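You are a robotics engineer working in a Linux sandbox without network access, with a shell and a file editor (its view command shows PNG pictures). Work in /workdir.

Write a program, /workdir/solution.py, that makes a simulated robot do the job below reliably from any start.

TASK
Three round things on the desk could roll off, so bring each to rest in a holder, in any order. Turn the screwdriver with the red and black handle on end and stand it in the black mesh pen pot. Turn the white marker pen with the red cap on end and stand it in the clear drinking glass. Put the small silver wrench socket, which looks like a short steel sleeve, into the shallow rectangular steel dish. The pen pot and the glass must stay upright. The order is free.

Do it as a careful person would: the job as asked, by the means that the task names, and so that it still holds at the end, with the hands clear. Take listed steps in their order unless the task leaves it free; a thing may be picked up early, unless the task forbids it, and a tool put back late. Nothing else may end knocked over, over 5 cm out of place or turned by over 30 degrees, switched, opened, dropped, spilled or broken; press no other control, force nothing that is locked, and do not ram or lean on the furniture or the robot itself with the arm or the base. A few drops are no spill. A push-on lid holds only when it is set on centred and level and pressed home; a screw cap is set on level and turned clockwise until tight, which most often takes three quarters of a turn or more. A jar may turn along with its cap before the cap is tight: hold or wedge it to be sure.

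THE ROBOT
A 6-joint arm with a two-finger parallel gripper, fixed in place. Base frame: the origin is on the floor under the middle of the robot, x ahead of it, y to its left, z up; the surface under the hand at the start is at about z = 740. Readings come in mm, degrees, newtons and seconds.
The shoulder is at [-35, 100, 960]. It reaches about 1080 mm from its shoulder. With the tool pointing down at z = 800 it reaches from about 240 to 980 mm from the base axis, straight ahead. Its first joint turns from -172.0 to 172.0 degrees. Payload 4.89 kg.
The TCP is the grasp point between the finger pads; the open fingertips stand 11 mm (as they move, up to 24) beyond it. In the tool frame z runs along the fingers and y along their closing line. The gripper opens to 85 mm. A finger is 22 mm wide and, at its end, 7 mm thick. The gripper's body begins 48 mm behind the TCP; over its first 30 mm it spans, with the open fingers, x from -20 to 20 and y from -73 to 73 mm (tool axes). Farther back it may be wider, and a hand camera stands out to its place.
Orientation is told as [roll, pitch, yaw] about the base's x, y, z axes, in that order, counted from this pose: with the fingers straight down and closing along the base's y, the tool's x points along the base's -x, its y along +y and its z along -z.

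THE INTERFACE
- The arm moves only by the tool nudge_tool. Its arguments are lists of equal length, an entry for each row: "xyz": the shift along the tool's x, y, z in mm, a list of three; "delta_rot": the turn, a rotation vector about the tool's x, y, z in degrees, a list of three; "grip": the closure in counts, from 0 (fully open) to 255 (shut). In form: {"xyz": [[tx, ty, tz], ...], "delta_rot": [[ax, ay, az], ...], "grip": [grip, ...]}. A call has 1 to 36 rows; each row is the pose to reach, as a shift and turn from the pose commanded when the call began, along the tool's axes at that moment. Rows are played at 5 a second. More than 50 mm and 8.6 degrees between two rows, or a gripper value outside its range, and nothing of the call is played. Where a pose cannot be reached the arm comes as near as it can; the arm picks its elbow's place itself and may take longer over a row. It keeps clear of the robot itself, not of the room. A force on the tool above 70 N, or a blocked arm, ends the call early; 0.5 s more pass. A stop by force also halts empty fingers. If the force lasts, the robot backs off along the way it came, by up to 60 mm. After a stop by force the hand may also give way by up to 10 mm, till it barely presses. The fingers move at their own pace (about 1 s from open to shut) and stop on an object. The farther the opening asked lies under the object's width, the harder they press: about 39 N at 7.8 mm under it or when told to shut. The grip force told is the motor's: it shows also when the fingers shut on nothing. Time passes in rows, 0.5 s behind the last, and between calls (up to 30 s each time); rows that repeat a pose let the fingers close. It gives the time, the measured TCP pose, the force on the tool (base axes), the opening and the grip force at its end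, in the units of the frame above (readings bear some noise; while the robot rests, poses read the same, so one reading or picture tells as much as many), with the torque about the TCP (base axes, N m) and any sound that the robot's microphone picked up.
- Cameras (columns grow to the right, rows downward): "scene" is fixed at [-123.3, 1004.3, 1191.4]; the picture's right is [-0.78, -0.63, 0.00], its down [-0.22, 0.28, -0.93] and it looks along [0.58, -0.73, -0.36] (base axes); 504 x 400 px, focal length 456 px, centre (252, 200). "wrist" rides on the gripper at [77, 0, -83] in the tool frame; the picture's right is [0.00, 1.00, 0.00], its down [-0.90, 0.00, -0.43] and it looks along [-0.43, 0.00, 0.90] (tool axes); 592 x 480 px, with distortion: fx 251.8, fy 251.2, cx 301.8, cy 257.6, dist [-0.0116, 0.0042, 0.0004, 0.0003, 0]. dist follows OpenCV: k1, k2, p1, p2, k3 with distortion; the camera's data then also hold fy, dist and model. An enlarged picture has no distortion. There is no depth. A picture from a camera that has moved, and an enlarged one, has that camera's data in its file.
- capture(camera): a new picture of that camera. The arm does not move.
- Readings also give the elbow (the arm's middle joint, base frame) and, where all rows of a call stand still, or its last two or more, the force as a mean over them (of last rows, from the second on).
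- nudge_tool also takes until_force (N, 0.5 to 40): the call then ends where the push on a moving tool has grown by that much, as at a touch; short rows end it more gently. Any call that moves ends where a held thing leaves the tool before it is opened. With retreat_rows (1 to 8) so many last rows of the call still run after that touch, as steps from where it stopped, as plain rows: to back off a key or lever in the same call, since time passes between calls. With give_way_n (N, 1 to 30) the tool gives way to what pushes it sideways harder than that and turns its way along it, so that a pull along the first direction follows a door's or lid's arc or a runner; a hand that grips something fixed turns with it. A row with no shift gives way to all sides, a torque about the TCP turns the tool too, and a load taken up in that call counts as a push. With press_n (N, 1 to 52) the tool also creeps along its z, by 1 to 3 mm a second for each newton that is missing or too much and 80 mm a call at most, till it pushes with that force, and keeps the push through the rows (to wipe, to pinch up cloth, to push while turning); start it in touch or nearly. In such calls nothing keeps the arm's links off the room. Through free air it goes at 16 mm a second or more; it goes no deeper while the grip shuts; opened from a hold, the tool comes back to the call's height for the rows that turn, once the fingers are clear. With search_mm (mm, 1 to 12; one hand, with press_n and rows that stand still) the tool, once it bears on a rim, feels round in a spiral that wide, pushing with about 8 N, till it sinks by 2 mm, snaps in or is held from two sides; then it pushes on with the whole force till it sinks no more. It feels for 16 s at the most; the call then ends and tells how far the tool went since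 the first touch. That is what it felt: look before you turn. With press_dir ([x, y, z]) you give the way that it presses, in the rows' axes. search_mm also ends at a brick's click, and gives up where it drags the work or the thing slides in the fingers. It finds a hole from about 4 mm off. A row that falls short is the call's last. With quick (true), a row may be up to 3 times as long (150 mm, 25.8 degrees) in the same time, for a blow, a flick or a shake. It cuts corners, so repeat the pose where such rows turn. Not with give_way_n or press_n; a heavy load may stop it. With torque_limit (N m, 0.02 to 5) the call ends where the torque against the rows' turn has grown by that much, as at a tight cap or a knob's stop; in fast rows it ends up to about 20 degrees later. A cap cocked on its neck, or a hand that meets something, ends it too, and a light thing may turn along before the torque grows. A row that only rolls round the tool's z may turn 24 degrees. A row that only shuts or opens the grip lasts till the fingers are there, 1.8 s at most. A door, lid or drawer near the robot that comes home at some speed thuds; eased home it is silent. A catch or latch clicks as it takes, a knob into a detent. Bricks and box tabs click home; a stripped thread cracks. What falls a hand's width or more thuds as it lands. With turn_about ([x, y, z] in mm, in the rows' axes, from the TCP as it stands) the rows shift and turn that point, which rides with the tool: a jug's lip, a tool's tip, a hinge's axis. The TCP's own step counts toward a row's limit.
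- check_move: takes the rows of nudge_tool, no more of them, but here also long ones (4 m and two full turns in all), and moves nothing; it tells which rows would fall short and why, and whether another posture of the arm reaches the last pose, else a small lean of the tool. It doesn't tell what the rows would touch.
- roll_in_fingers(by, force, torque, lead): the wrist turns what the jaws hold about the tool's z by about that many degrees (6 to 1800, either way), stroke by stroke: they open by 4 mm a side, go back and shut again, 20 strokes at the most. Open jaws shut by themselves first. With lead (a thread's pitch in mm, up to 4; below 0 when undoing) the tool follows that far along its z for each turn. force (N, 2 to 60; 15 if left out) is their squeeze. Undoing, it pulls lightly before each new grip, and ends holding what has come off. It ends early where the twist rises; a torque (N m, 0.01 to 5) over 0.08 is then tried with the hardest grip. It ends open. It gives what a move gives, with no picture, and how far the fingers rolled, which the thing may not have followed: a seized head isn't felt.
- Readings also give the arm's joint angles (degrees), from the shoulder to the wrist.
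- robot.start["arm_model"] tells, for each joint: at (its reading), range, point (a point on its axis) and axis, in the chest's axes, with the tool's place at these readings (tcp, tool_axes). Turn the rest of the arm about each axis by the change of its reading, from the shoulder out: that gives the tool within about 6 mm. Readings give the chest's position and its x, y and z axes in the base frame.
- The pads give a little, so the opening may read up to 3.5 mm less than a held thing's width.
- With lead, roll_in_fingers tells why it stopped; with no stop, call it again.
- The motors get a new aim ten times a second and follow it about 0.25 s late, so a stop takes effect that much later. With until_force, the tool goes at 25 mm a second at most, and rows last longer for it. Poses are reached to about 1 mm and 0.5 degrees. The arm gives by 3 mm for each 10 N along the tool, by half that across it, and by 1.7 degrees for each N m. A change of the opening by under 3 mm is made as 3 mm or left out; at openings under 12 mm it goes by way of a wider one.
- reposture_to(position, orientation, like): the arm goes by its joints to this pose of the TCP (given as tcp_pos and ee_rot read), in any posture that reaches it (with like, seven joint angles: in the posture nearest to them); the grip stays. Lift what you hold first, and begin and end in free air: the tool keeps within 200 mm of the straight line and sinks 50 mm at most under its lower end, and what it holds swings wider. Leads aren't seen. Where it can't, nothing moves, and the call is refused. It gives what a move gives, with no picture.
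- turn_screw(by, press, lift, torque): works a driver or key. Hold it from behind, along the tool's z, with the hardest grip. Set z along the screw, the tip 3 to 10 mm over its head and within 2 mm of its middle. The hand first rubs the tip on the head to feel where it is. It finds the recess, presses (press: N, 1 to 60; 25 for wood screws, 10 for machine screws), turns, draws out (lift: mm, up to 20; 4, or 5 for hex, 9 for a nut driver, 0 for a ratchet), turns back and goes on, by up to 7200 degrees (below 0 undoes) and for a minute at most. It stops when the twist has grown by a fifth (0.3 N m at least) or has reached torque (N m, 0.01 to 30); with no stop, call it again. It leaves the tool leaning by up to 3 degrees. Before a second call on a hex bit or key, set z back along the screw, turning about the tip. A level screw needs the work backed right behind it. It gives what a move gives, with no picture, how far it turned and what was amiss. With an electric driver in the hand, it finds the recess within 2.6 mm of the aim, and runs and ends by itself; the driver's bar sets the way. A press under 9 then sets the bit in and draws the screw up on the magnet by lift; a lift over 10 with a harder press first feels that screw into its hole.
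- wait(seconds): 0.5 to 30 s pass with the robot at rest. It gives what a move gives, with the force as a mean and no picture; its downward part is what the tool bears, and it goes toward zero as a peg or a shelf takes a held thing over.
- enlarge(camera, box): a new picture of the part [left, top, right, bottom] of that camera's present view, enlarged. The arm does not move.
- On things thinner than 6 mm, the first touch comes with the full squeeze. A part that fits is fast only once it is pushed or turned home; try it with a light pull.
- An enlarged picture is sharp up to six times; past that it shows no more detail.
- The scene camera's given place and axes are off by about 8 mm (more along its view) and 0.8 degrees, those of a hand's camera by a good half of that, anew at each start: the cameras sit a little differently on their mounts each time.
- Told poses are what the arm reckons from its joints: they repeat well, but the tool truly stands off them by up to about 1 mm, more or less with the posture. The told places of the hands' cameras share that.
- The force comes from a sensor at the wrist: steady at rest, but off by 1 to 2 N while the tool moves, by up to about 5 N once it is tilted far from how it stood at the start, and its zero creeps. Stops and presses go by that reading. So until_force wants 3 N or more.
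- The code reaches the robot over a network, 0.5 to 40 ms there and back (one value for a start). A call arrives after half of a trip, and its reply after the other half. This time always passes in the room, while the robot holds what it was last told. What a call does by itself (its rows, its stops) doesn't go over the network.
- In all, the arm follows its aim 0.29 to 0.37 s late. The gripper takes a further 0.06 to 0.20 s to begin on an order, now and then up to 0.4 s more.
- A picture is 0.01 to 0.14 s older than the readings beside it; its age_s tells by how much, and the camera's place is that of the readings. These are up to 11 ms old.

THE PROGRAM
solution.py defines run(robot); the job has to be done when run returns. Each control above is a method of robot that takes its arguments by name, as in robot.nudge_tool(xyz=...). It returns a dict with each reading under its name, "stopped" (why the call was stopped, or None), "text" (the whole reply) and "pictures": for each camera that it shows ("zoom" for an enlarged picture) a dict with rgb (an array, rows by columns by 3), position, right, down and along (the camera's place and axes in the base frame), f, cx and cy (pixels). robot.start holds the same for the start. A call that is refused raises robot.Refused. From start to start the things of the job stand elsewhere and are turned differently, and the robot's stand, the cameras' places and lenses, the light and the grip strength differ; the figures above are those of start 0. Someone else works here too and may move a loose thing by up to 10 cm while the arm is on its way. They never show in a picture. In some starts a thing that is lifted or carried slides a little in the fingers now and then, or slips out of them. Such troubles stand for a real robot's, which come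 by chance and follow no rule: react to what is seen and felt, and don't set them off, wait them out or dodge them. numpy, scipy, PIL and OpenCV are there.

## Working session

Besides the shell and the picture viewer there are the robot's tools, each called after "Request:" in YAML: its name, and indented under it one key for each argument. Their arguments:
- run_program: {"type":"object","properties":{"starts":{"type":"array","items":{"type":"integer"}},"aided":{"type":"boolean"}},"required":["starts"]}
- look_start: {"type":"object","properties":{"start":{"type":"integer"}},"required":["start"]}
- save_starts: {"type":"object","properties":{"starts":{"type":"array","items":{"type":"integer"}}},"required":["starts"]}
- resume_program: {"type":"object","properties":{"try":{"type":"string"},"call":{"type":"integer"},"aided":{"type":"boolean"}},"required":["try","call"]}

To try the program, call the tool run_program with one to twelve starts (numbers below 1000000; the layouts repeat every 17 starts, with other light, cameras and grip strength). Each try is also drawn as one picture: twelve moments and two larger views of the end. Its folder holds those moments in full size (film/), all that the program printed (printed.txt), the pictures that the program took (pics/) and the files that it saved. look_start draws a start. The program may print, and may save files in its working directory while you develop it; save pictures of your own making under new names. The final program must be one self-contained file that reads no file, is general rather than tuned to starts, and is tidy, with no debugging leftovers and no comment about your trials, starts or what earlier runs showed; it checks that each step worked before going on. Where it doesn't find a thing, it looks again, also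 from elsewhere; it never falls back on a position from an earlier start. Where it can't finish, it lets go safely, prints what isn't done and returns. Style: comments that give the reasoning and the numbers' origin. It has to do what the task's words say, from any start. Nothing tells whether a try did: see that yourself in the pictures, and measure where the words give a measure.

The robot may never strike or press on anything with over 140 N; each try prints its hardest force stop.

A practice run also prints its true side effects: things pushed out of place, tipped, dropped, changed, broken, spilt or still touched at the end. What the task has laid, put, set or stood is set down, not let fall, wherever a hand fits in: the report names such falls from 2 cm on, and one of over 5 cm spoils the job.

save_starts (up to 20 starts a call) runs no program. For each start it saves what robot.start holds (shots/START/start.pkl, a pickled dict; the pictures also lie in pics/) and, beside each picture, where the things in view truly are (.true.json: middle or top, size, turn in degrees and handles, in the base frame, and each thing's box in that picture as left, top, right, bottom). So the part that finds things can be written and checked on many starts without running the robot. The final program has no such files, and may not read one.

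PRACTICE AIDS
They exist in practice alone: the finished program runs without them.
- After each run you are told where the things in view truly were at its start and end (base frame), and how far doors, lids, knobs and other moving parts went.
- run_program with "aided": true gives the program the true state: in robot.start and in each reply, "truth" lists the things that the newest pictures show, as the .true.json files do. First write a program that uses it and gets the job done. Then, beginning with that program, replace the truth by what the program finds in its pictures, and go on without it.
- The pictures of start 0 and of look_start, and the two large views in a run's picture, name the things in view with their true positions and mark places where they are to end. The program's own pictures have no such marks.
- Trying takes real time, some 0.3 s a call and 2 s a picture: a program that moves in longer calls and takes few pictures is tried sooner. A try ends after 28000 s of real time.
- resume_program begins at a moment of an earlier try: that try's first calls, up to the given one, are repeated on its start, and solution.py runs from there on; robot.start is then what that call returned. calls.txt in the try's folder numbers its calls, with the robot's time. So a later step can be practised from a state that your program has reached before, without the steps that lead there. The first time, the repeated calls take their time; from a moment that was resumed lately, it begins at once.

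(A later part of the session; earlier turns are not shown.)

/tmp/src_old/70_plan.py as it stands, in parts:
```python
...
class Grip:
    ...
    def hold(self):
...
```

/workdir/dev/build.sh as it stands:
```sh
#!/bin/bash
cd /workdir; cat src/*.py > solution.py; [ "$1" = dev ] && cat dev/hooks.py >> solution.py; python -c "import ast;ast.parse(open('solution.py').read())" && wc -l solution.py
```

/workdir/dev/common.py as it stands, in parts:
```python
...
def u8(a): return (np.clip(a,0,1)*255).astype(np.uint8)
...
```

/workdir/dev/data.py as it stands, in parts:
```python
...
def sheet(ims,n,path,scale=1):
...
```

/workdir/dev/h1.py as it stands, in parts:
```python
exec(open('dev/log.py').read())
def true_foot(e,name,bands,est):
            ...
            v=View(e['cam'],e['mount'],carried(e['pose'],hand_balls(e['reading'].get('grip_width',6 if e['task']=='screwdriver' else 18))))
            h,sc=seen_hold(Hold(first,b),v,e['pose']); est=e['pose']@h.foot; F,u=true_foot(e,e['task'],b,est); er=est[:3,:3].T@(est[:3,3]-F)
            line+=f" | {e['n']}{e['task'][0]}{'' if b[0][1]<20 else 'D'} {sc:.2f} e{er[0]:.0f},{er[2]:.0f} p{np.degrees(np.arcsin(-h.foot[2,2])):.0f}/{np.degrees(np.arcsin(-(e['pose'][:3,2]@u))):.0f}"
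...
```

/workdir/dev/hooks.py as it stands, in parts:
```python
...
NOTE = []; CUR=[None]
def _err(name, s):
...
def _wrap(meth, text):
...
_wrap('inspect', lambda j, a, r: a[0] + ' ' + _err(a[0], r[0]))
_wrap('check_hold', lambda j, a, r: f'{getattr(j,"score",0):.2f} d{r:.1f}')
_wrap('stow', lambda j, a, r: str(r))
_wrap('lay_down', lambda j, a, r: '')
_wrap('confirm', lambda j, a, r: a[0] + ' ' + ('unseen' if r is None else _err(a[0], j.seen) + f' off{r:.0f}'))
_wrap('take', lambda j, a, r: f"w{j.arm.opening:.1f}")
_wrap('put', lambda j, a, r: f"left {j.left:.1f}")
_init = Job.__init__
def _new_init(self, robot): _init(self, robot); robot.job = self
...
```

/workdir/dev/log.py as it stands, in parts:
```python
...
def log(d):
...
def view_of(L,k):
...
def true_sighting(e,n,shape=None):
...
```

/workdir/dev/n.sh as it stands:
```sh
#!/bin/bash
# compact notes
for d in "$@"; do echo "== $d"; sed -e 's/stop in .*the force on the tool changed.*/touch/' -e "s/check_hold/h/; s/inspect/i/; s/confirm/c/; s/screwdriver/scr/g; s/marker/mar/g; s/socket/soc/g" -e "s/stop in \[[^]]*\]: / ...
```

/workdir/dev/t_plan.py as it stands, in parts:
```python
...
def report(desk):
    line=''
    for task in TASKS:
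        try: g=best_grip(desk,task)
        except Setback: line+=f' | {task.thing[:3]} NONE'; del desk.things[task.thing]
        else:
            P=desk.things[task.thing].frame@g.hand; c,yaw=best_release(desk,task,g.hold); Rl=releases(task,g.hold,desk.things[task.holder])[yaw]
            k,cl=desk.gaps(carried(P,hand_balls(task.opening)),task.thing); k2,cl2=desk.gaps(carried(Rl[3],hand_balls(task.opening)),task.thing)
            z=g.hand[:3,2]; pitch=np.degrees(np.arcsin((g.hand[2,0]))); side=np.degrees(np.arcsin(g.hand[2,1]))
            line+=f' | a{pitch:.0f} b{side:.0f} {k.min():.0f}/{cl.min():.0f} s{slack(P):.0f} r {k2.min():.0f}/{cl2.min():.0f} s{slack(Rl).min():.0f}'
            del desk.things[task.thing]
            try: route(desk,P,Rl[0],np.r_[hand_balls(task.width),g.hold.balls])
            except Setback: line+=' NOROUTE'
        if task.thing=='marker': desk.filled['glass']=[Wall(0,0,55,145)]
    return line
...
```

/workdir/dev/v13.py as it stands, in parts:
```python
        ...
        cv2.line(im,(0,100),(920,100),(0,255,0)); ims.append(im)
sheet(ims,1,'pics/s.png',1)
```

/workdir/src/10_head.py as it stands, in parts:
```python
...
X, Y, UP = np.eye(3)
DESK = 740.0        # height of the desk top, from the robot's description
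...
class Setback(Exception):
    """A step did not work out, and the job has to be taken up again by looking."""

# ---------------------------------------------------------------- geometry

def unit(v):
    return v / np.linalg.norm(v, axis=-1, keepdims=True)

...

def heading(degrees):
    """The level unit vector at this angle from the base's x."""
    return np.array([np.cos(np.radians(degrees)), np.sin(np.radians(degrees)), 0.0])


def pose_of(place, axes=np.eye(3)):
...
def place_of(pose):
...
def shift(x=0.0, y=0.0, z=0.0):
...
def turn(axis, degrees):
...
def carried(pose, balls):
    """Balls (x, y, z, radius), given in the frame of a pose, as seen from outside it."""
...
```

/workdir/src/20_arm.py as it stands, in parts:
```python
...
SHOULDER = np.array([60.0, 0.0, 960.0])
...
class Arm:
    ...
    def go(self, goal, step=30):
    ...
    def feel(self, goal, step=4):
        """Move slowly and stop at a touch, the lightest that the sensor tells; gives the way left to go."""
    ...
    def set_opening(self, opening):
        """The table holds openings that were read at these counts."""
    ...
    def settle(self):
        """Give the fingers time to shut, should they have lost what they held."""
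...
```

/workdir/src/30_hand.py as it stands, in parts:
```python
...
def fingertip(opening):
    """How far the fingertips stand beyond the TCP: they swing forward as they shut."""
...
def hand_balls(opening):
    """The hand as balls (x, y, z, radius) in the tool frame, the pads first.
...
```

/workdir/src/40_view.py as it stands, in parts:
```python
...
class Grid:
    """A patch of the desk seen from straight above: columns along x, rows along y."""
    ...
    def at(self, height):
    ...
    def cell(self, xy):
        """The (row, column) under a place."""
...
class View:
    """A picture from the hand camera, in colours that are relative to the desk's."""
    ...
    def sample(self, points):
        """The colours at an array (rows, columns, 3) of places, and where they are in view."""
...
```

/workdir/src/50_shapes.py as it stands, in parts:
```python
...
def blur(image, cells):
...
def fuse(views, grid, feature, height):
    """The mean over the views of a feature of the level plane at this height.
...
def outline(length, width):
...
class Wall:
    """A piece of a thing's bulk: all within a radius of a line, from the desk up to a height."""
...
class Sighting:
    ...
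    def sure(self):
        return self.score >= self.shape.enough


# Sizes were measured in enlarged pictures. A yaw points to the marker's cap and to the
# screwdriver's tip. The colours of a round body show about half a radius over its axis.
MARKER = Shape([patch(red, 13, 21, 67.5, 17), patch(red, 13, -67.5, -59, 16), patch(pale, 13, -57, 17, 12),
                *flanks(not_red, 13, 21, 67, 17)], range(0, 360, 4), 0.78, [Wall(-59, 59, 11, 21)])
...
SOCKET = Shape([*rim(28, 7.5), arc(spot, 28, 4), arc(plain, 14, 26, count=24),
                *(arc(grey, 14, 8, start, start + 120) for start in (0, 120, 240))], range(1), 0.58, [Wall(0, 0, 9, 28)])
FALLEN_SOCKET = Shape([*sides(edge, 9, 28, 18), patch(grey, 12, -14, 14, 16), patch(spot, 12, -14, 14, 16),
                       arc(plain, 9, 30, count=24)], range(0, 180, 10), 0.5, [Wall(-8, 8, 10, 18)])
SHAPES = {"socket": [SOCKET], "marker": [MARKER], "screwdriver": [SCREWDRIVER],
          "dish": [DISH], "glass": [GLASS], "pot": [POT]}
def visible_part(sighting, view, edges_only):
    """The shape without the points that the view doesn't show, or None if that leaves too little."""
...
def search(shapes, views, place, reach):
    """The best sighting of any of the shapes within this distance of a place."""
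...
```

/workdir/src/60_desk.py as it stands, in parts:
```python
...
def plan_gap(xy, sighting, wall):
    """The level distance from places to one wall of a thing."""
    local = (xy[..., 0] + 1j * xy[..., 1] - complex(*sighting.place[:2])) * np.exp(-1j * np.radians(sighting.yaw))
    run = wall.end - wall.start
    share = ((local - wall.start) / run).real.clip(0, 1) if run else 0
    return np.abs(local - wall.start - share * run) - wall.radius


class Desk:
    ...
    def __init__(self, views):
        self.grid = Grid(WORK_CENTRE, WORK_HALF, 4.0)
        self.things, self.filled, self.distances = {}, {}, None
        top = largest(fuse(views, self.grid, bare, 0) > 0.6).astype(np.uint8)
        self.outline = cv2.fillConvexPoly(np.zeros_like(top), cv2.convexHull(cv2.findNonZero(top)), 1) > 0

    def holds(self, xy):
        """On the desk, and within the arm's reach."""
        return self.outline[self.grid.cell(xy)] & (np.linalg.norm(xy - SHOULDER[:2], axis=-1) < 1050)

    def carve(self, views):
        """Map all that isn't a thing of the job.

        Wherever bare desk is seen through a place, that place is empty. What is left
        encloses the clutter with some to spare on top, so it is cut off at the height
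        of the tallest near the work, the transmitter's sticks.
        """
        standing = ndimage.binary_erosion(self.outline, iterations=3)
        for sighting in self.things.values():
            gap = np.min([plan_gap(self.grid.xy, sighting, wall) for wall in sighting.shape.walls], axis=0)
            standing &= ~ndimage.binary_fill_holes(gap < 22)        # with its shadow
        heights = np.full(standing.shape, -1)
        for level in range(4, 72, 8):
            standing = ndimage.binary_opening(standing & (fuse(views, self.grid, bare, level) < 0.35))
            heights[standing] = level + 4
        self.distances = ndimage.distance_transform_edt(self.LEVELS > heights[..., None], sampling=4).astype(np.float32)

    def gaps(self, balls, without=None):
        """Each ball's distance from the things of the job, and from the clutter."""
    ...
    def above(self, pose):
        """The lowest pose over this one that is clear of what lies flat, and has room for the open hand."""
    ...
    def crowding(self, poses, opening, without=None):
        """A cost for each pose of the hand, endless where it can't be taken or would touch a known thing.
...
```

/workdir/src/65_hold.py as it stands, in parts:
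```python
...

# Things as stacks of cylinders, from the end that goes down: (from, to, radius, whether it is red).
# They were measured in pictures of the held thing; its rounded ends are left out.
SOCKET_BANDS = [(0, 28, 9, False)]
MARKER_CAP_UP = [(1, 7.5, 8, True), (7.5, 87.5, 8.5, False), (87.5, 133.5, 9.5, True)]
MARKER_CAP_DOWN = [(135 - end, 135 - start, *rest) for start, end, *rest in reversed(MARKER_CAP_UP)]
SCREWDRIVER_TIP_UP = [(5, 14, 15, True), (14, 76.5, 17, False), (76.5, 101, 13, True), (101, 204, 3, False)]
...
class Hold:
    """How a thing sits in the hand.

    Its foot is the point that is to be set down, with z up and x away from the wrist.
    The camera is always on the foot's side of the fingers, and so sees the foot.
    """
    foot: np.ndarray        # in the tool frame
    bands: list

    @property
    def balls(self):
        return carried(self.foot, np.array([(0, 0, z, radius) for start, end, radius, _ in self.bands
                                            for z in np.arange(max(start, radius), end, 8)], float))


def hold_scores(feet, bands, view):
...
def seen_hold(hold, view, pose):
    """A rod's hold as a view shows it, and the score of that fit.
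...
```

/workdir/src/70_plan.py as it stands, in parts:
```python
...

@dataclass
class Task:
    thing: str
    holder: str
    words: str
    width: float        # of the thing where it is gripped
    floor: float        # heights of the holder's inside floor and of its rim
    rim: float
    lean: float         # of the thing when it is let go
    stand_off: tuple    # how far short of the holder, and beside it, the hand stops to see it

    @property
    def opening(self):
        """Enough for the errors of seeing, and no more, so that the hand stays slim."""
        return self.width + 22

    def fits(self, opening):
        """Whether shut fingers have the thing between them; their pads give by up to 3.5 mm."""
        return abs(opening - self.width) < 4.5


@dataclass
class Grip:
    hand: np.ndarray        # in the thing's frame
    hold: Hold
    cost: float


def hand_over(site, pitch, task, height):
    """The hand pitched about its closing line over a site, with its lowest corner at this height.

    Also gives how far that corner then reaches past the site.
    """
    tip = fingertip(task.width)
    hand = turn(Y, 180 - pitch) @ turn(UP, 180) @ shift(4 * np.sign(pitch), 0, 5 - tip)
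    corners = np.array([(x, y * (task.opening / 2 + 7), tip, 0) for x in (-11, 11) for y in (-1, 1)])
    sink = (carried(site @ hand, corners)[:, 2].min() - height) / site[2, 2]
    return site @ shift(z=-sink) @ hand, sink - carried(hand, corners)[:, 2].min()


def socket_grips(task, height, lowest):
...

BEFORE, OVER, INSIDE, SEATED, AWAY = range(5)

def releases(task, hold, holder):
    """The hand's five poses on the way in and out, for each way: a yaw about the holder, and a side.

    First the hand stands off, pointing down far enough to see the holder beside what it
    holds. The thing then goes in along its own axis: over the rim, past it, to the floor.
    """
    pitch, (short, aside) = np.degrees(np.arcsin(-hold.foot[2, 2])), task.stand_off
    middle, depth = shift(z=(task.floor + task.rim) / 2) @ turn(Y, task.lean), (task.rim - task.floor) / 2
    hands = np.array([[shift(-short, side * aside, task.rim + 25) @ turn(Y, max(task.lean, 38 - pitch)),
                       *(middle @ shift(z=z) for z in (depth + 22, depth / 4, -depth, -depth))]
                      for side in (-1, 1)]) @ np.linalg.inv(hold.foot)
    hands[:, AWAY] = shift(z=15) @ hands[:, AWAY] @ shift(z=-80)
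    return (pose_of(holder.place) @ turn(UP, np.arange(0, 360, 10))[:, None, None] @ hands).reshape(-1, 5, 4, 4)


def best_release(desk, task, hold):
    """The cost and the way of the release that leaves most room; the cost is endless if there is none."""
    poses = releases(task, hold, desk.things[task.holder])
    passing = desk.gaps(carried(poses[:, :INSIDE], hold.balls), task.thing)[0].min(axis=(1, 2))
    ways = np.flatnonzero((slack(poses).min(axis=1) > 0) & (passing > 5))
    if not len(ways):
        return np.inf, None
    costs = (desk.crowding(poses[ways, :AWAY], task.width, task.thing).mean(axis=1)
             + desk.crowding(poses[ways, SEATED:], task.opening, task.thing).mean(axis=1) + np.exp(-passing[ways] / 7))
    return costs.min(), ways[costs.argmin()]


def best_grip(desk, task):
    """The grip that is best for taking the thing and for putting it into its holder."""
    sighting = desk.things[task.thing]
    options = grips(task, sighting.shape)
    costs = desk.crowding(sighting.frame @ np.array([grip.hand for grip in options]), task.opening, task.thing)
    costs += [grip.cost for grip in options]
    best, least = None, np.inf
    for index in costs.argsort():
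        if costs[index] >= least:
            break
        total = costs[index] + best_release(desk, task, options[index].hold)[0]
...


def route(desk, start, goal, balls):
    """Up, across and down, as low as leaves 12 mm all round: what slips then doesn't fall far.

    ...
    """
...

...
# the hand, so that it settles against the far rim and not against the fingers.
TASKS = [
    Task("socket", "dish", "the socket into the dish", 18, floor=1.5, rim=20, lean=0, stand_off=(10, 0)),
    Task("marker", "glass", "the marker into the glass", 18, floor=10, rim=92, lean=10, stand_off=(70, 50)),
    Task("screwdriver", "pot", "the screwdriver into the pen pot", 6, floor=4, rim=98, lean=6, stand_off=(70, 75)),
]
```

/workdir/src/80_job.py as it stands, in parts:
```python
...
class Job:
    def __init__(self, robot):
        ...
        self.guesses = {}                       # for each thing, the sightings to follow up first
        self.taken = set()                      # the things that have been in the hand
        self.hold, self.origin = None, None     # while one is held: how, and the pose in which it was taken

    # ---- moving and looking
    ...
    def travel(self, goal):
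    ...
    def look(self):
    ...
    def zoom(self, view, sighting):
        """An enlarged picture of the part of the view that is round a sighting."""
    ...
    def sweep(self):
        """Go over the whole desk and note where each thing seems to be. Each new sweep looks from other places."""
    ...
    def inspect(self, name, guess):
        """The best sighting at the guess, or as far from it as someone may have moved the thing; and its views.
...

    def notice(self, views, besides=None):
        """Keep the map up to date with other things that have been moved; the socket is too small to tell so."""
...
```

```bash
cd /workdir
dev/n.sh runs/012_start0 | cut -c1-700; dev/n.sh runs/012_start0 | tail -c 700;  dev/n.sh runs/012_start4 | tail -c 1300; dev/n.sh runs/012_start7 | cut -c 500-900
```

```text
== runs/012_start0
26 i dish 0.56 e2;32 i soc 0.73 e2;35 c soc 0.08 e74 offinf;35 take !the soc was not where it had been;41 i dish 0.56 e3;53 i soc 0.74 e2;57 c soc 0.75 e2 off1;61 take w19.1;63 stopped in row 9: the held thing left the tool; the commanded pose is now the measure;63 put !a move ended early (stopped in row 9: the held thing left the tool; the commande;73 i dish 0.55 e2;91 i soc 0.47 e13;123 i soc 0.50 e432;141 i soc 0.39 e413;147 i soc 0.45 e14;147 take !the soc was not found;153 i dish 0.55 e2;171 i soc 0.33 e398;189 i soc 0.39 e419;195 i soc 0.45 e13;234 i soc 0.44 e425;252 i soc 0.29 e385;270 i soc 0.31 e241;270 take !the soc was not found;276 i dish 0.54 e3;282 i soc 0.46 e470;300 i soc 0.
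h 0.90 d0.5;1015 c pot unseen;1017 h 0.72 d23.8;1017 put !the scr slid in the fingers;1020 h 0.93 d25.1;1020 put !the scr slid in the fingers;1023 h 0.89 d1.4;1024 c pot 0.51 e3 off4;1026 h 0.91 d0.9;1027 c pot unseen;1029 h 0.73 d21.8;1029 put !the scr slid in the fingers;1032 h 0.90 d21.8;1032 put !the scr slid in the fingers;1035 h 0.89 d0.9;1036 c pot 0.51 e2 off4;1038 h 0.91 d0.0;1039 c pot unseen;1041 h 0.73 d21.3;1041 put !the scr slid in the fingers;1044 h 0.92 d23.6;1044 put !the scr slid in the fingers;1047 h 0.88 d1.2;1048 c pot 0.48 e3 off4;1050 h 0.92 d3.5;1051 c pot unseen;1053 h 0.85 d4.2;1054 c pot 0.43 e3 off5;1056 touch;1058 put left 12.3;1066 i pot 0.59 e2;1066 stow None;
start4
26 i dish 0.55 e2;32 i soc 0.65 e1;35 c soc 0.69 e0 off1;39 take w17.8;40 stopped in row 6: the held thing left the tool; the commanded pose is now the measure;40 put !a move ended early (stopped in row 6: the held thing left the tool; the commande;50 i dish 0.54 e2;62 i soc 0.65 e1;66 c soc 0.73 e1 off0;70 take w16.8;72 h 0.00 d0.0;73 c dish 0.41 e1 off2;75 h 0.00 d0.0;76 c dish 0.42 e1 off0;78 h 0.00 d0.0;79 c dish 0.43 e1 off1;80 touch;82 put left 16.7;90 i dish 0.52 e1;90 stow None;96 i glass 0.70 e1;102 i mar 0.96 e1;105 c mar 0.96 e1 off1;109 take w16.8;112 h 0.89 d2.5;113 c glass 0.59 e2 off1;115 h 0.90 d4.6;116 c glass 0.76 e3 off1;118 h 0.90 d5.4;119 c glass 0.64 e2 off1;120 touch;122 put left 13.9;130 i glass 0.62 e1;130 stow None;136 i pot 0.61 e4;142 i scr 0.77 e2;146 c scr 0.80 e1 off1;150 stopped in row 4: the held thing left the tool; the commanded pose is now the measur;150 take !a move ended early (stopped in row 4: the held thing left the tool; the comman;160 i pot 0.61 e4;166 i scr 0.81 e2;169 c scr 0.83 e2 off0;173 take w5.9;176 h 0.97 d14.3;176 put !the scr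 slid in the fingers;179 h 0.98 d0.4;180 c pot 0.54 e1 off2;182 h 0.98 d0.2;183 c pot 0.47 e1 off4;185 h 0.98 d1.8;186 c pot 0.42 e4 off3;188 touch;190 put left 13.0;198 i pot 0.54 e1;198 stow None;

0.64 e3;110 i scr 0.81 e2;113 c scr 0.20 e76 offinf;113 take !the scr was not where it had been;119 i pot 0.63 e3;131 i scr 0.80 e2;131 take !the hand has no room or reach to take the scr to the pot;137 i pot 0.62 e1;143 i scr 0.81 e2;143 take !the hand has no room or reach to take the scr to the pot;149 i pot 0.61 e4;155 i scr 0.80 e2;155 take !the hand has no room or reach to take the scr to the 
```

```bash
cd /workdir; cat > dev/v14.py <<'E'
exec(open('dev/log.py').read())
def rect(v,c,h,half,step):
    return u8(v.sample(Grid(c,half,step).at(h))[0]*.9)
ims=[]
for d in sys.argv[1:]:
    L=log(d); ks=[k for k,e in enumerate(L) if e['call']=='enlarge' and 'inspect(dish)' in e['stack'] and e['truth']['socket'] and np.linalg.norm(np.subtract(e['truth']['socket']['centre'],e['truth']['dish']['centre']))<60][:2]
    for k in ks: ims.append(rect(view_of(L,k),L[k]['truth']['dish']['centre'],12,65,.5))
sheet(ims,4,'pics/s.png',1)
E
python dev/v14.py runs/012_start*
```

```text
(no output)
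```

View /workdir/pics/s.png

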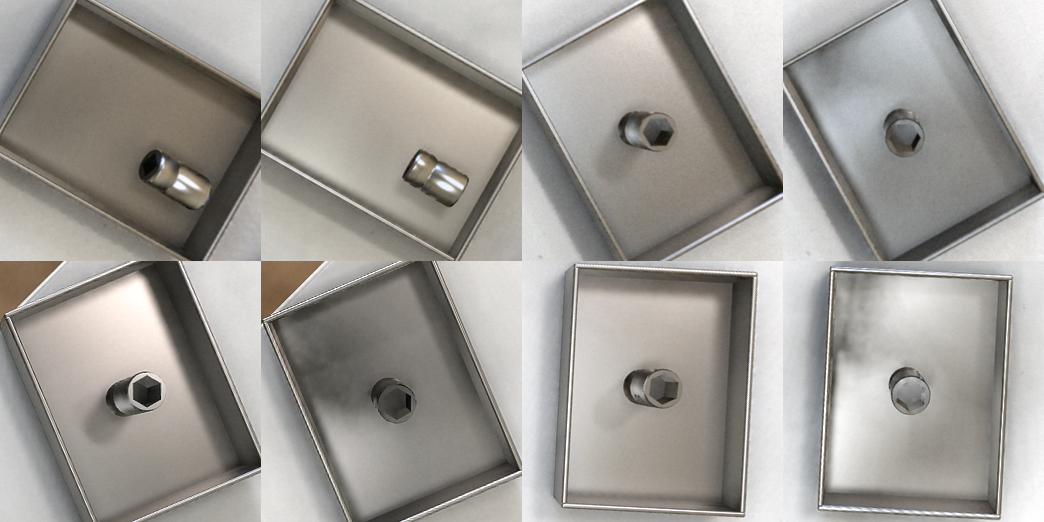

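```bash
cd /workdir; cat > dev/ed.py <<'E'
def sub(f,a,b,new):
    s=open(f).read(); i=s.index(a); j=s.index(b,i) if b else len(s); open(f,'w').write(s[:i]+new+s[j:])
def rep(f,a,b):
    s=open(f).read(); assert a in s,a; open(f,'w').write(s.replace(a,b))
E
python - <<'E'
exec(open('dev/ed.py').read())
rep('src/10_head.py','''

# ---------------------------------------------------------------- geometry
''','''

class DeadEnd(Setback):
    """A setback that trying again at once will not mend."""


# ---------------------------------------------------------------- geometry
''')
rep('src/10_head.py','''def heading(''','''def distance(a, b):
    return np.linalg.norm(a - b, axis=-1)


def heading(''')
rep('src/65_hold.py','''    bands: list

''','''    bands: list
    width: float            # where it is gripped

    def fits(self, opening):
        """Whether shut fingers have the thing between them; their pads give by up to 3.5 mm."""
        return abs(opening - self.width) < 4.5

''')
rep('src/65_hold.py','SOCKET_BANDS = [','SPARE = 22      # the fingers open by so much over a width: enough for the errors of seeing, and still slim\n\nSOCKET_BANDS = [')
s=open('src/65_hold.py').read()
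sp='SPARE = 22      # the fingers open by so much over a width: enough for the errors of seeing, and still slim\n\n'
s=s.replace(sp,'').replace('# Things as stacks',sp+'# Things as stacks'); open('src/65_hold.py','w').write(s)
P='src/70_plan.py'
sub(P,'@dataclass\nclass Task','BEFORE, OVER','''@dataclass
class Task:
    thing: str
    holder: str
    floor: float        # heights of the holder's inside floor and of its rim
    rim: float
    lean: float         # of the thing when it is let go
    stand_off: tuple    # how far short of the holder, and beside it, the hand stops to see it
    is_in: object       # tells from views of the holder whether the thing is in it


@dataclass
class Grip:
    hand: np.ndarray        # in the thing's frame
    hold: Hold
    cost: float


def hand_over(site, pitch, width, height):
    """The hand pitched about its closing line over a site, with its lowest corner at this height.

    Also gives how far that corner then reaches past the site.
    """
    tip = fingertip(width)
    hand = turn(Y, 180 - pitch) @ turn(UP, 180) @ shift(4 * np.sign(pitch), 0, 5 - tip)
    corners = np.array([(x, y * ((width + SPARE) / 2 + 7), tip, 0) for x in (-11, 11) for y in (-1, 1)])
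    sink = (carried(site @ hand, corners)[:, 2].min() - height) / site[2, 2]
    return site @ shift(z=-sink) @ hand, sink - carried(hand, corners)[:, 2].min()


def socket_grips(yaws, height, lowest):
    """Grips from above, about this height and with the fingertips no lower than that; a pitch gains reach."""
    for yaw, pitch in product(yaws, range(-30, 41, 10)):
        foot = turn(UP, yaw)
        hand, _ = hand_over(foot @ shift(z=height), pitch, 18, lowest)
        yield Grip(hand, Hold(np.linalg.inv(hand) @ foot, SOCKET_BANDS, 18), (pitch / 25) ** 2)


def rod_grips(axis, bands, reach, width, pitches=range(0, 45, 5), best=30):
    """Grips on a lying rod, this far from its foot; axis is a frame at the foot, with x leading out of it.

    Pitched toward the foot now, the hand will still point downward when the rod
    stands on end, which keeps the wrist up off the desk.
    """
    for pitch, sideways in product(pitches, range(-15, 16, 5)):
        along = axis @ turn(X, sideways)
        hand, bite = hand_over(along @ shift(-reach), pitch, width, 1.5)
        if bite > 4.5:
            foot = np.linalg.inv(hand) @ along @ turn(X, 180) @ turn(Y, -90)
            yield Grip(hand, Hold(foot, bands, width), ((pitch - best) / 20) ** 2 + (sideways / 10) ** 2)


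def grips(shape):
    """The grips with which a thing of this shape can go into its holder, and those that only serve to move it."""
    if shape is SOCKET:
        return [*socket_grips(range(0, 360, 20), 18, 8)], []
    if shape is FALLEN_SOCKET:
        return [*socket_grips((0, 180), 9, 1.5)], []
    any_pitch = range(-40, 41, 10), 0
    if shape is MARKER:
        # Far from the foot, as the fingers have to stay over the glass; either end may go down.
        cap, plug = shift(67.5, 0, 9), turn(UP, 180) @ shift(67.5, 0, 9)
        return ([*rod_grips(cap, MARKER_CAP_DOWN, 115, 18), *rod_grips(plug, MARKER_CAP_UP, 115, 18)],
                [grip for reach in (30, 67) for grip in rod_grips(cap, MARKER_CAP_DOWN, reach, 18, *any_pitch)])
    # The heavy handle goes down: on its tip, the screwdriver would hang over the rim of the
    # light pot. So it is held by the shaft, close to the handle. It lies 4 degrees off level.
    butt = turn(UP, 180) @ shift(102, 0, 18) @ turn(Y, -4)
    return [*rod_grips(butt, SCREWDRIVER_TIP_UP, 123, 6)], [*rod_grips(butt, SCREWDRIVER_TIP_UP, 52, 33, *any_pitch)]


''')
sub(P,'    First the hand stands off','    hands[:, AWAY]','''    First the hand stands off, and sees the holder beside what it holds. Up to the rim
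    it points down far enough to see that. The thing then goes in along its own axis.
    """
    (short, aside), pitch = task.stand_off, np.degrees(np.arcsin(-hold.foot[2, 2]))
    bow = turn(Y, max(0, 38 - pitch - task.lean))
    middle, depth = shift(z=(task.floor + task.rim) / 2) @ turn(Y, task.lean), (task.rim - task.floor) / 2
    over, inside, seated = (middle @ shift(z=z) for z in (depth + 22, depth / 4, -depth))
    hands = np.array([[shift(-short, side * aside, 3) @ over @ bow, over @ bow, inside, seated, seated]
                      for side in (-1, 1)]) @ np.linalg.inv(hold.foot)
''')
rep(P,"poses[ways, :AWAY], task.width,","poses[ways, :AWAY], hold.width,"); rep(P,"SEATED:], task.opening,","SEATED:], hold.width + SPARE,")
sub(P,'def best_grip(','def route(','''def grip_costs(desk, task, options):
    frame = desk.things[task.thing].frame
    return np.array([desk.crowding(frame @ grip.hand, grip.hold.width + SPARE, task.thing) + grip.cost for grip in options])


def best_grip(desk, task, options):
    """The grip that is best for taking the thing and for putting it into its holder, or None."""
    costs, best, least = grip_costs(desk, task, options), None, np.inf
    for index in costs.argsort():
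        if costs[index] >= least:
            break
        total = costs[index] + best_release(desk, task, options[index].hold)[0]
        if total < least:
            best, least = options[index], total
    return best


def best_move(desk, task, options, next_grip):
    """A grip of any kind, and the thing's frame at a free spot nearby that suits the next grip."""
    costs, sighting = grip_costs(desk, task, options), desk.things[task.thing]
    grip = options[costs.argmin()]
    steps = np.array(list(product(range(-160, 161, 20), range(-160, 161, 20), [0])))
    frames = (pose_of(steps)[:, None] @ sighting.frame @ turn(UP, np.arange(0, 360, 30))).reshape(-1, 4, 4)
    body = carried(frames @ grip.hand, grip.hold.balls)
    # It has to lie free, and 50 mm from the desk's edge, as it may roll a little.
    free = ((np.min(desk.gaps(body, task.thing), axis=0) > 15) & (desk.inland[desk.grid.cell(body)] > 50)).all(axis=1)
    frames = frames[free]
    totals = distance(place_of(frames), sighting.place) / 200 + costs.min() + sum(
        desk.crowding(frames @ each.hand, each.hold.width + SPARE, task.thing) for each in (grip, next_grip))
    if not np.isfinite(totals).any():
        raise DeadEnd(f"the hand has no room or reach to take the {task.thing}")
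    return grip, frames[totals.argmin()]


def plan_grip(desk, task):
    """The grip, and the thing's frame for laying it down again: where it is, unless it first has to be moved."""
    sighting = desk.things[task.thing]
    direct, loose = grips(sighting.shape)
    grip = best_grip(desk, task, direct)
    if grip:
        return grip, sighting.frame
    if np.isfinite(grip_costs(desk, task, direct[::3])).all():
        raise DeadEnd(f"the hand has no room or reach at the {task.holder}")
    return best_move(desk, task, direct + loose, min(direct, key=lambda grip: grip.cost))


''')
sub(P,'TASKS = [',None,'''TASKS = [
    Task("socket", "dish", floor=1.5, rim=20, lean=0, stand_off=(10, 0), is_in=floor_is_taken),
    Task("marker", "glass", floor=10, rim=92, lean=10, stand_off=(90, 50), is_in=red_stands_in),
    Task("screwdriver", "pot", floor=4, rim=98, lean=6, stand_off=(90, 75), is_in=red_stands_in),
]


''')
rep(P,'''    if np.isfinite(grip_costs(desk, task, direct[::3])).all():
        raise DeadEnd(f"the hand has no room or reach at the {task.holder}")
    return best_move(desk, task, direct + loose, min(direct, key=lambda grip: grip.cost))
''','''    for next_grip in sorted(direct, key=lambda grip: grip.cost):
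        if best_release(desk, task, next_grip.hold)[0] < np.inf:
            return best_move(desk, task, direct + loose, next_grip)
    raise DeadEnd(f"the hand has no room or reach at the {task.holder}")
''')
D='src/60_desk.py'
rep(D,'''        self.outline = cv2.fillConvexPoly(np.zeros_like(top), cv2.convexHull(cv2.findNonZero(top)), 1) > 0
''','''        top = cv2.fillConvexPoly(np.zeros_like(top), cv2.convexHull(cv2.findNonZero(top)), 1)
        self.inland = ndimage.distance_transform_edt(top, sampling=4)       # each cell's distance from the edge
''')
rep(D,"self.outline[self.grid.cell(xy)] & (np.linalg.norm(xy - SHOULDER[:2], axis=-1) < 1050)","(self.inland[self.grid.cell(xy)] > 0) & (distance(xy, SHOULDER[:2]) < 1080)")
rep(D,"ndimage.binary_erosion(self.outline, iterations=3)","self.inland > 12")
rep(D,'''    local = (xy[..., 0] + 1j * xy[..., 1] - complex(*sighting.place[:2])) * np.exp(-1j * np.radians(sighting.yaw))
    run = wall.end - wall.start
''','''    local, run = sighting.local(xy), wall.end - wall.start
''')
S='src/50_shapes.py'
rep(S,'''        return self.score >= self.shape.enough
''','''        return self.score >= self.shape.enough

    def local(self, xy):
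        """Places as x + iy in the thing's frame."""
        return (xy[..., 0] + 1j * xy[..., 1] - complex(*self.place[:2])) * np.exp(-1j * np.radians(self.yaw))
''')
rep(S,'"socket": [SOCKET]','"socket": [SOCKET, FALLEN_SOCKET]')
open(S,'a').write('''def floor_edges(dish, views):
    grid, areas = Grid(dish.place, 75, 0.5), []
    for view in views:
        # Only the floor that shows through the mouth counts, 5 mm clear of the walls.
        mouth = grid.xy + (view.eye[:2] - grid.xy) * 19 / (view.eye[2] - DESK)
        floor = np.all([(np.abs(local.real) < 54) & (np.abs(local.imag) < 39) for local in map(dish.local, (grid.xy, mouth))], axis=0)
        areas.append((np.abs(fuse([view], grid, edge, 1))[floor] > 0.5).sum() * grid.step ** 2)
    return areas


def floor_is_taken(dish, wide, close):
    """Whether something is in the dish: its empty floor shows soft reflections, but no sharp edges."""
    return max(floor_edges(dish, close)) > 40


def red_level(holder, wide):
    grid = Grid(holder.place, 65, 1.0)
    return max(blur(fuse(wide, grid, red, height), 2).max() for height in range(85, 145, 5))


def red_stands_in(holder, wide, close):
    """Whether all views show red at one place by or over the rim: the marker's end, or the handle's collar."""
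    return red_level(holder, wide) > 0.75


''')
J='src/80_job.py'
rep(J,'''        self.hold, self.origin = None, None     # while one is held: how, and the pose in which it was taken
''','''        self.hold, self.rest = None, None       # while one is held: how, and the hand's pose for laying it down
        self.doubted = np.zeros(3)              # the place where a last look has lately missed a thing
''')
sub(J,'    def notice(',None,'''    def note(self, name, sighting):
        self.desk.things[name], self.guesses[name] = sighting, [sighting]

    def notice(self, views, besides):
        """Keep the map up to date with other things that have been moved; the socket is too small to tell so."""
        for name, old in self.desk.things.items():
            if name not in (besides, "socket"):
                new = search([old.shape], views, old.place, 120)
                if new.sure and distance(new.place, old.place) > 15:
                    self.note(name, new)

    def find(self, name):
        """Look closely where the thing should be; failing that, sweep the desk again. Gives the views."""
        for attempt in range(3):
            if attempt:
                self.sweep()
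            best, *views = max((self.inspect(name, guess) for guess in self.guesses[name]), key=lambda seen: seen[0].score)
            if best.sure:
                self.note(name, best)
                return views
        raise DeadEnd(f"the {name} was not found")

    # ---- checks

    def misses(self, name, wide):
        """Whether a view shows a thing's place, but not the thing in it."""
        old = self.desk.things[name]
        close = self.zoom(wide, old)
        # The hand's own shade changes the colours in a holder, but not its edges.
        shape = visible_part(old, close, edges_only=bool(self.hold))
        self.seen = None
        if shape is None:
            return False
        self.seen = new = search([shape], [close], old.place, 20)
        return new.score < 0.7 * shape.enough or distance(new.place, old.place) > 7

    def watch(self, name, wide):
        """Start over if a last look misses a thing; but not twice, once a better look has found it there."""
        place = self.desk.things[name].place
        if distance(place, self.doubted) > 5 and self.misses(name, wide):
            self.doubted = place
            raise Setback(f"the {name} was not where it had been")

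    def check_holder(self, task, wide):
        """From the stand-off: follow the holder if it has been moved. To search farther takes an empty hand."""
        old = self.desk.things[task.holder]
        if self.misses(task.holder, wide):
            new = search([old.shape], [wide], old.place, 130)
            if not new.sure:
                self.lay_down(task)
                raise Setback(f"the {task.holder} was not where it had been")
            self.note(task.holder, new)
            if distance(new.place, old.place) > 10:
                raise Setback(f"the {task.holder} has been moved")

    def check_hold(self, task, wide):
        """Make sure that the thing is still in the hand, and measure how a rod sits there."""
        pose, old = self.arm.pose, self.hold
        if not old.fits(self.arm.opening):
            raise Setback(f"the {task.thing} slipped out")
        if old.bands is not SOCKET_BANDS:
            view = View(wide.picture, self.mount, carried(pose, hand_balls(self.arm.opening)))
            new, self.score = seen_hold(old, view, pose)
            if self.score < 0.6:
                self.lay_down(task)
                raise Setback(f"the {task.thing} was not seen in the hand")
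            self.hold = new
            self.slid = distance(place_of(new.foot), place_of(old.foot))
            if self.slid > 8:
                raise Setback(f"the {task.thing} slid in the fingers")

    def is_stowed(self, task):
        """Whether the holder is seen standing, with the thing in it."""
        views = self.find(task.holder)
        if task.thing not in self.lengths or not task.is_in(self.desk.things[task.holder], *views):
            return False
        self.fill(task)
        return True

    def fill(self, task):
        """Put the thing on the map as part of its holder: a rod may lean by 30 degrees to any side."""
        length = self.lengths[task.thing]
        self.desk.filled[task.holder] = [Wall(0, 0, max(10, length / 2 - 15), task.floor + length + 5)]

    # ---- taking and putting

    def take(self, task):
        arm, desk = self.arm, self.desk
        self.find(task.thing)
        desk.filled.pop(task.holder, None)
        grip, rest = plan_grip(desk, task)
        pose = desk.things[task.thing].frame @ grip.hand
        self.travel(desk.above(pose))
        wide = self.look()
        self.notice([wide], task.thing)
        self.watch(task.thing, wide)
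        arm.set_opening(grip.hold.width + SPARE)
        if arm.feel(pose) > 4:
            raise Setback(f"the fingers met something over the {task.thing}")
        arm.set_opening(0)
        if not grip.hold.fits(arm.opening):
            raise Setback(f"the fingers shut to {arm.opening:.0f} mm, which is not the {task.thing}")
        self.hold, self.rest = grip.hold, rest @ grip.hand
        self.lengths[task.thing] = grip.hold.bands[-1][1]
        del desk.things[task.thing]
        arm.go(shift(z=15) @ pose, 5)

    def put(self, task):
        """Stand the held thing in its holder or, if it isn't held so that it can go in, lay it down."""
        arm, desk = self.arm, self.desk
        cost, way = best_release(desk, task, self.hold)
        if cost == np.inf:
            self.lay_down(task)
            raise Setback(f"the {task.thing} could not be held so that it goes into the {task.holder}")

        def pose(stage):
            return releases(task, self.hold, desk.things[task.holder])[way, stage]

        self.travel(pose(BEFORE))
        wide = self.look()
        self.check_hold(task, wide)
        self.check_holder(task, wide)
        arm.go(pose(OVER), 15)
        wide = self.look()
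        self.check_hold(task, wide)
        self.watch(task.holder, wide)
        if arm.feel(pose(INSIDE)) > 4:
            raise Setback(f"the {task.thing} did not pass the rim of the {task.holder}")
        self.watch(task.holder, self.look())
        # Aimed 12 mm under the holder's floor, the thing has to touch down about that much early.
        self.left = arm.feel(shift(z=-12) @ pose(SEATED), 2)
        if not 2 < self.left < 24 or not self.hold.fits(arm.opening):
            raise Setback(f"the {task.thing} did not touch down on the floor of the {task.holder}")
        away = pose(AWAY)
        self.let_go(task)
        self.fill(task)
        arm.go(away, 10)

    def let_go(self, task):
        """Open the fingers, and note where to look for the thing should it be missed."""
        if self.hold:
            middle = carried(self.arm.pose, self.hold.balls)[:, :2].mean(axis=0)
            self.guesses[task.thing] = [Sighting(SHAPES[task.thing][0], np.r_[middle, DESK], 0, 0)]
        self.hold = None
        self.arm.set_opening(self.arm.opening + SPARE)

    def lay_down(self, task):
        """Lower the held thing by feel onto the desk, where it was taken or is to be taken anew, and let go."""
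        sag = max(0, DESK - carried(self.rest, self.hold.balls)[:, 2].min())
        self.travel(shift(z=sag + 30) @ self.rest)
        self.arm.feel(self.rest, 2)
        self.let_go(task)

    def free_hand(self, task):
        """Unless the thing is still held: let go, rise, and open wide so that the camera sees more."""
        if self.hold:
            self.arm.settle()
            if self.hold.fits(self.arm.opening):
                return
        if self.arm.closure == 255:
            self.let_go(task)
        if self.arm.closure:
            self.arm.go(self.desk.above(self.arm.pose))
            self.arm.set_opening(85)

    def stow(self, task):
        """Work until the thing is seen in its holder; failing that, let go safely and give the reason."""
        trouble = "it is not seen there"
        for _ in range(12):
            try:
                self.free_hand(task)
                if self.desk is None:
                    self.sweep()
                if not self.hold:
                    if self.is_stowed(task):
                        return None
                    self.take(task)
                self.put(task)
            except Setback as setback:
                trouble = str(setback)
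                if isinstance(setback, DeadEnd):
                    break
        with suppress(Setback):
            if self.hold:
                self.lay_down(task)
            self.free_hand(task)
        return trouble


def run(robot):
    job = Job(robot)
    # The second round checks that the earlier results still hold, and takes up what is left.
    for _ in range(2):
        troubles = [job.stow(task) for task in TASKS]
    for task, trouble in zip(TASKS, troubles):
        if trouble:
            print(f"Not done: the {task.thing} is not in the {task.holder} ({trouble}).")
''')
rep(J,"        self.taken = set()                      # the things that have been in the hand","        self.lengths = {}                       # of the things that have been in the hand")
H='dev/hooks.py'
sub(H,"_wrap('confirm'","_wrap('take'","_wrap('misses', lambda j, a, r: a[0] + ' ' + _err(a[0], j.seen) + ' MISSED' * bool(r))\n")
rep(H,'''f'{getattr(j,"score",0):.2f} d{r:.1f}')''','''f'{getattr(j,"score",0):.2f} d{getattr(j,"slid",0):.0f}')''')
rep(H,"_init = Job.__init__",'''for _f in ('floor_edges','red_level'):
    def _g(*a,_o=globals()[_f],_f=_f):
        r=_o(*a); NOTE.append(f"{_f[:3]} {np.round(r,2)}"); return r
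    globals()[_f]=_g
_init = Job.__init__''')
rep('dev/t_plan.py',"try: g=best_grip(desk,task)","try: g,rest=plan_grip(desk,task)")
E
sed -i 's/task.opening/g.hold.width+SPARE/g; s/task.width/g.hold.width/' dev/t_plan.py; sed -i 's/s\/confirm\/c\//s\/misses\/c\//' dev/n.sh; sed -i 's/Hold(first,b)/Hold(first,b,0)/' dev/h1.py
cat > dev/e_in.py <<'E'
exec(open('dev/log.py').read())
R={}
for d in sys.argv[1:]:
    L=log(d)
    for n,th in(('dish','socket'),('glass','marker'),('pot','screwdriver')):
        ks=[k for k,e in enumerate(L) if e['call']=='enlarge' and e['stack'][2]==f'inspect({n})' and not e['hold']]
        ks=list(zip(ks[::2],ks[1::2])); ks=ks[:2]+ks[2:][-1:]
        for a,b in ks:
            e=L[b]; s=true_sighting(e,n); inn=np.linalg.norm(np.subtract(e['truth'][th]['centre'],e['truth'][n]['centre'])[:2])<55
            r=floor_edges(s,[view_of(L,a),view_of(L,b)]) if n=='dish' else red_level(s,[view_of(L,a-1),view_of(L,b-1)])
            R.setdefault((n,bool(inn)),[]).append(np.round(r).astype(int).tolist() if n=='dish' else round(float(r),2))
for k,v in sorted(R.items()): print(k,v)
E
python dev/e_in.py runs/01[012]_start*; python dev/t_plan.py | cut -c1-150 | head -4
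```

```text
17 | a10 b0 70/68 s54 r 20/40 s16 | a30 b0 196/173 s37 r 20/98 s23 | a19 b5 81/25 s10 r 14/177 s14
18 | a0 b0 44/54 s59 r 25/59 s44 | a20 b0 103/16 s31 r 19/144 s20 | a19 b5 20/2 s10 r 14/232 s11
19 | a-10 b-0 28/86 s46 r 25/98 s46 | a30 b0 165/207 s27 r 20/106 s26 | a34 b0 128/95 s34 r 16/110 s24
20 | a0 b0 68/209 s15 r 25/172 s59 | a30 b0 123/37 s40 r 20/76 s26 | a34 b0 84/186 s9 r 16/123 s24
```

```bash
cd /workdir; sed -i "s/e\['stack'\]\[2\]==f'inspect({n})'/f'inspect({n})' in e['stack']/" dev/e_in.py; python dev/e_in.py runs/01[12]_start*
cat > dev/topple.py <<'E'


# dev: lay the socket on its side the first time
_put = Job.put
def _topple(self, task):
    if task.thing == 'socket' and not hasattr(self, 'toppled'):
        self.toppled = True; P = self.rest
        foot = P @ self.hold.foot; c = place_of(foot) + 14 * UP
        cands = [pose_of(c) @ turn(P[:3, 1], a) @ pose_of(-c) @ P for a in (-55, 55)]
        g = min(cands, key=lambda q: self.desk.crowding(shift(z=25) @ q, 40))
        self.arm.go(shift(z=40) @ P); self.arm.go(shift(z=40) @ g); self.arm.feel(shift(z=4) @ g); self.let_go(task); self.arm.settle()
        raise Setback('toppled')
    return _put(self, task)
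Job.put = _topple
del TASKS[1:]
E
dev/build.sh dev; cat dev/topple.py >> solution.py
```

```text
('dish', False) [[2, 18], [1, 6], [1, 0], [0, 0], [1, 19], [14, 47], [2, 3], [0, 0], [0, 0], [0, 1]]
('dish', True) [[223, 194], [194, 188], [234, 140], [205, 184], [268, 281], [190, 173], [227, 162], [206, 179]]
('glass', False) [0.0, 0.0, 0.0, 0.02, 0.3, 0.0, 0.0, 0.0, 0.02]
('glass', True) [1.0, 1.0, 1.0, 1.0, 1.0, 1.0, 1.0, 1.0]
('pot', False) [0.07, 0.41, 0.43, 0.0, 0.0, 0.0, 0.0, 0.0, 0.99, 1.0, 0.0, 0.0, 0.31]
('pot', True) [1.0, 1.0, 1.0]
1354 solution.py
```

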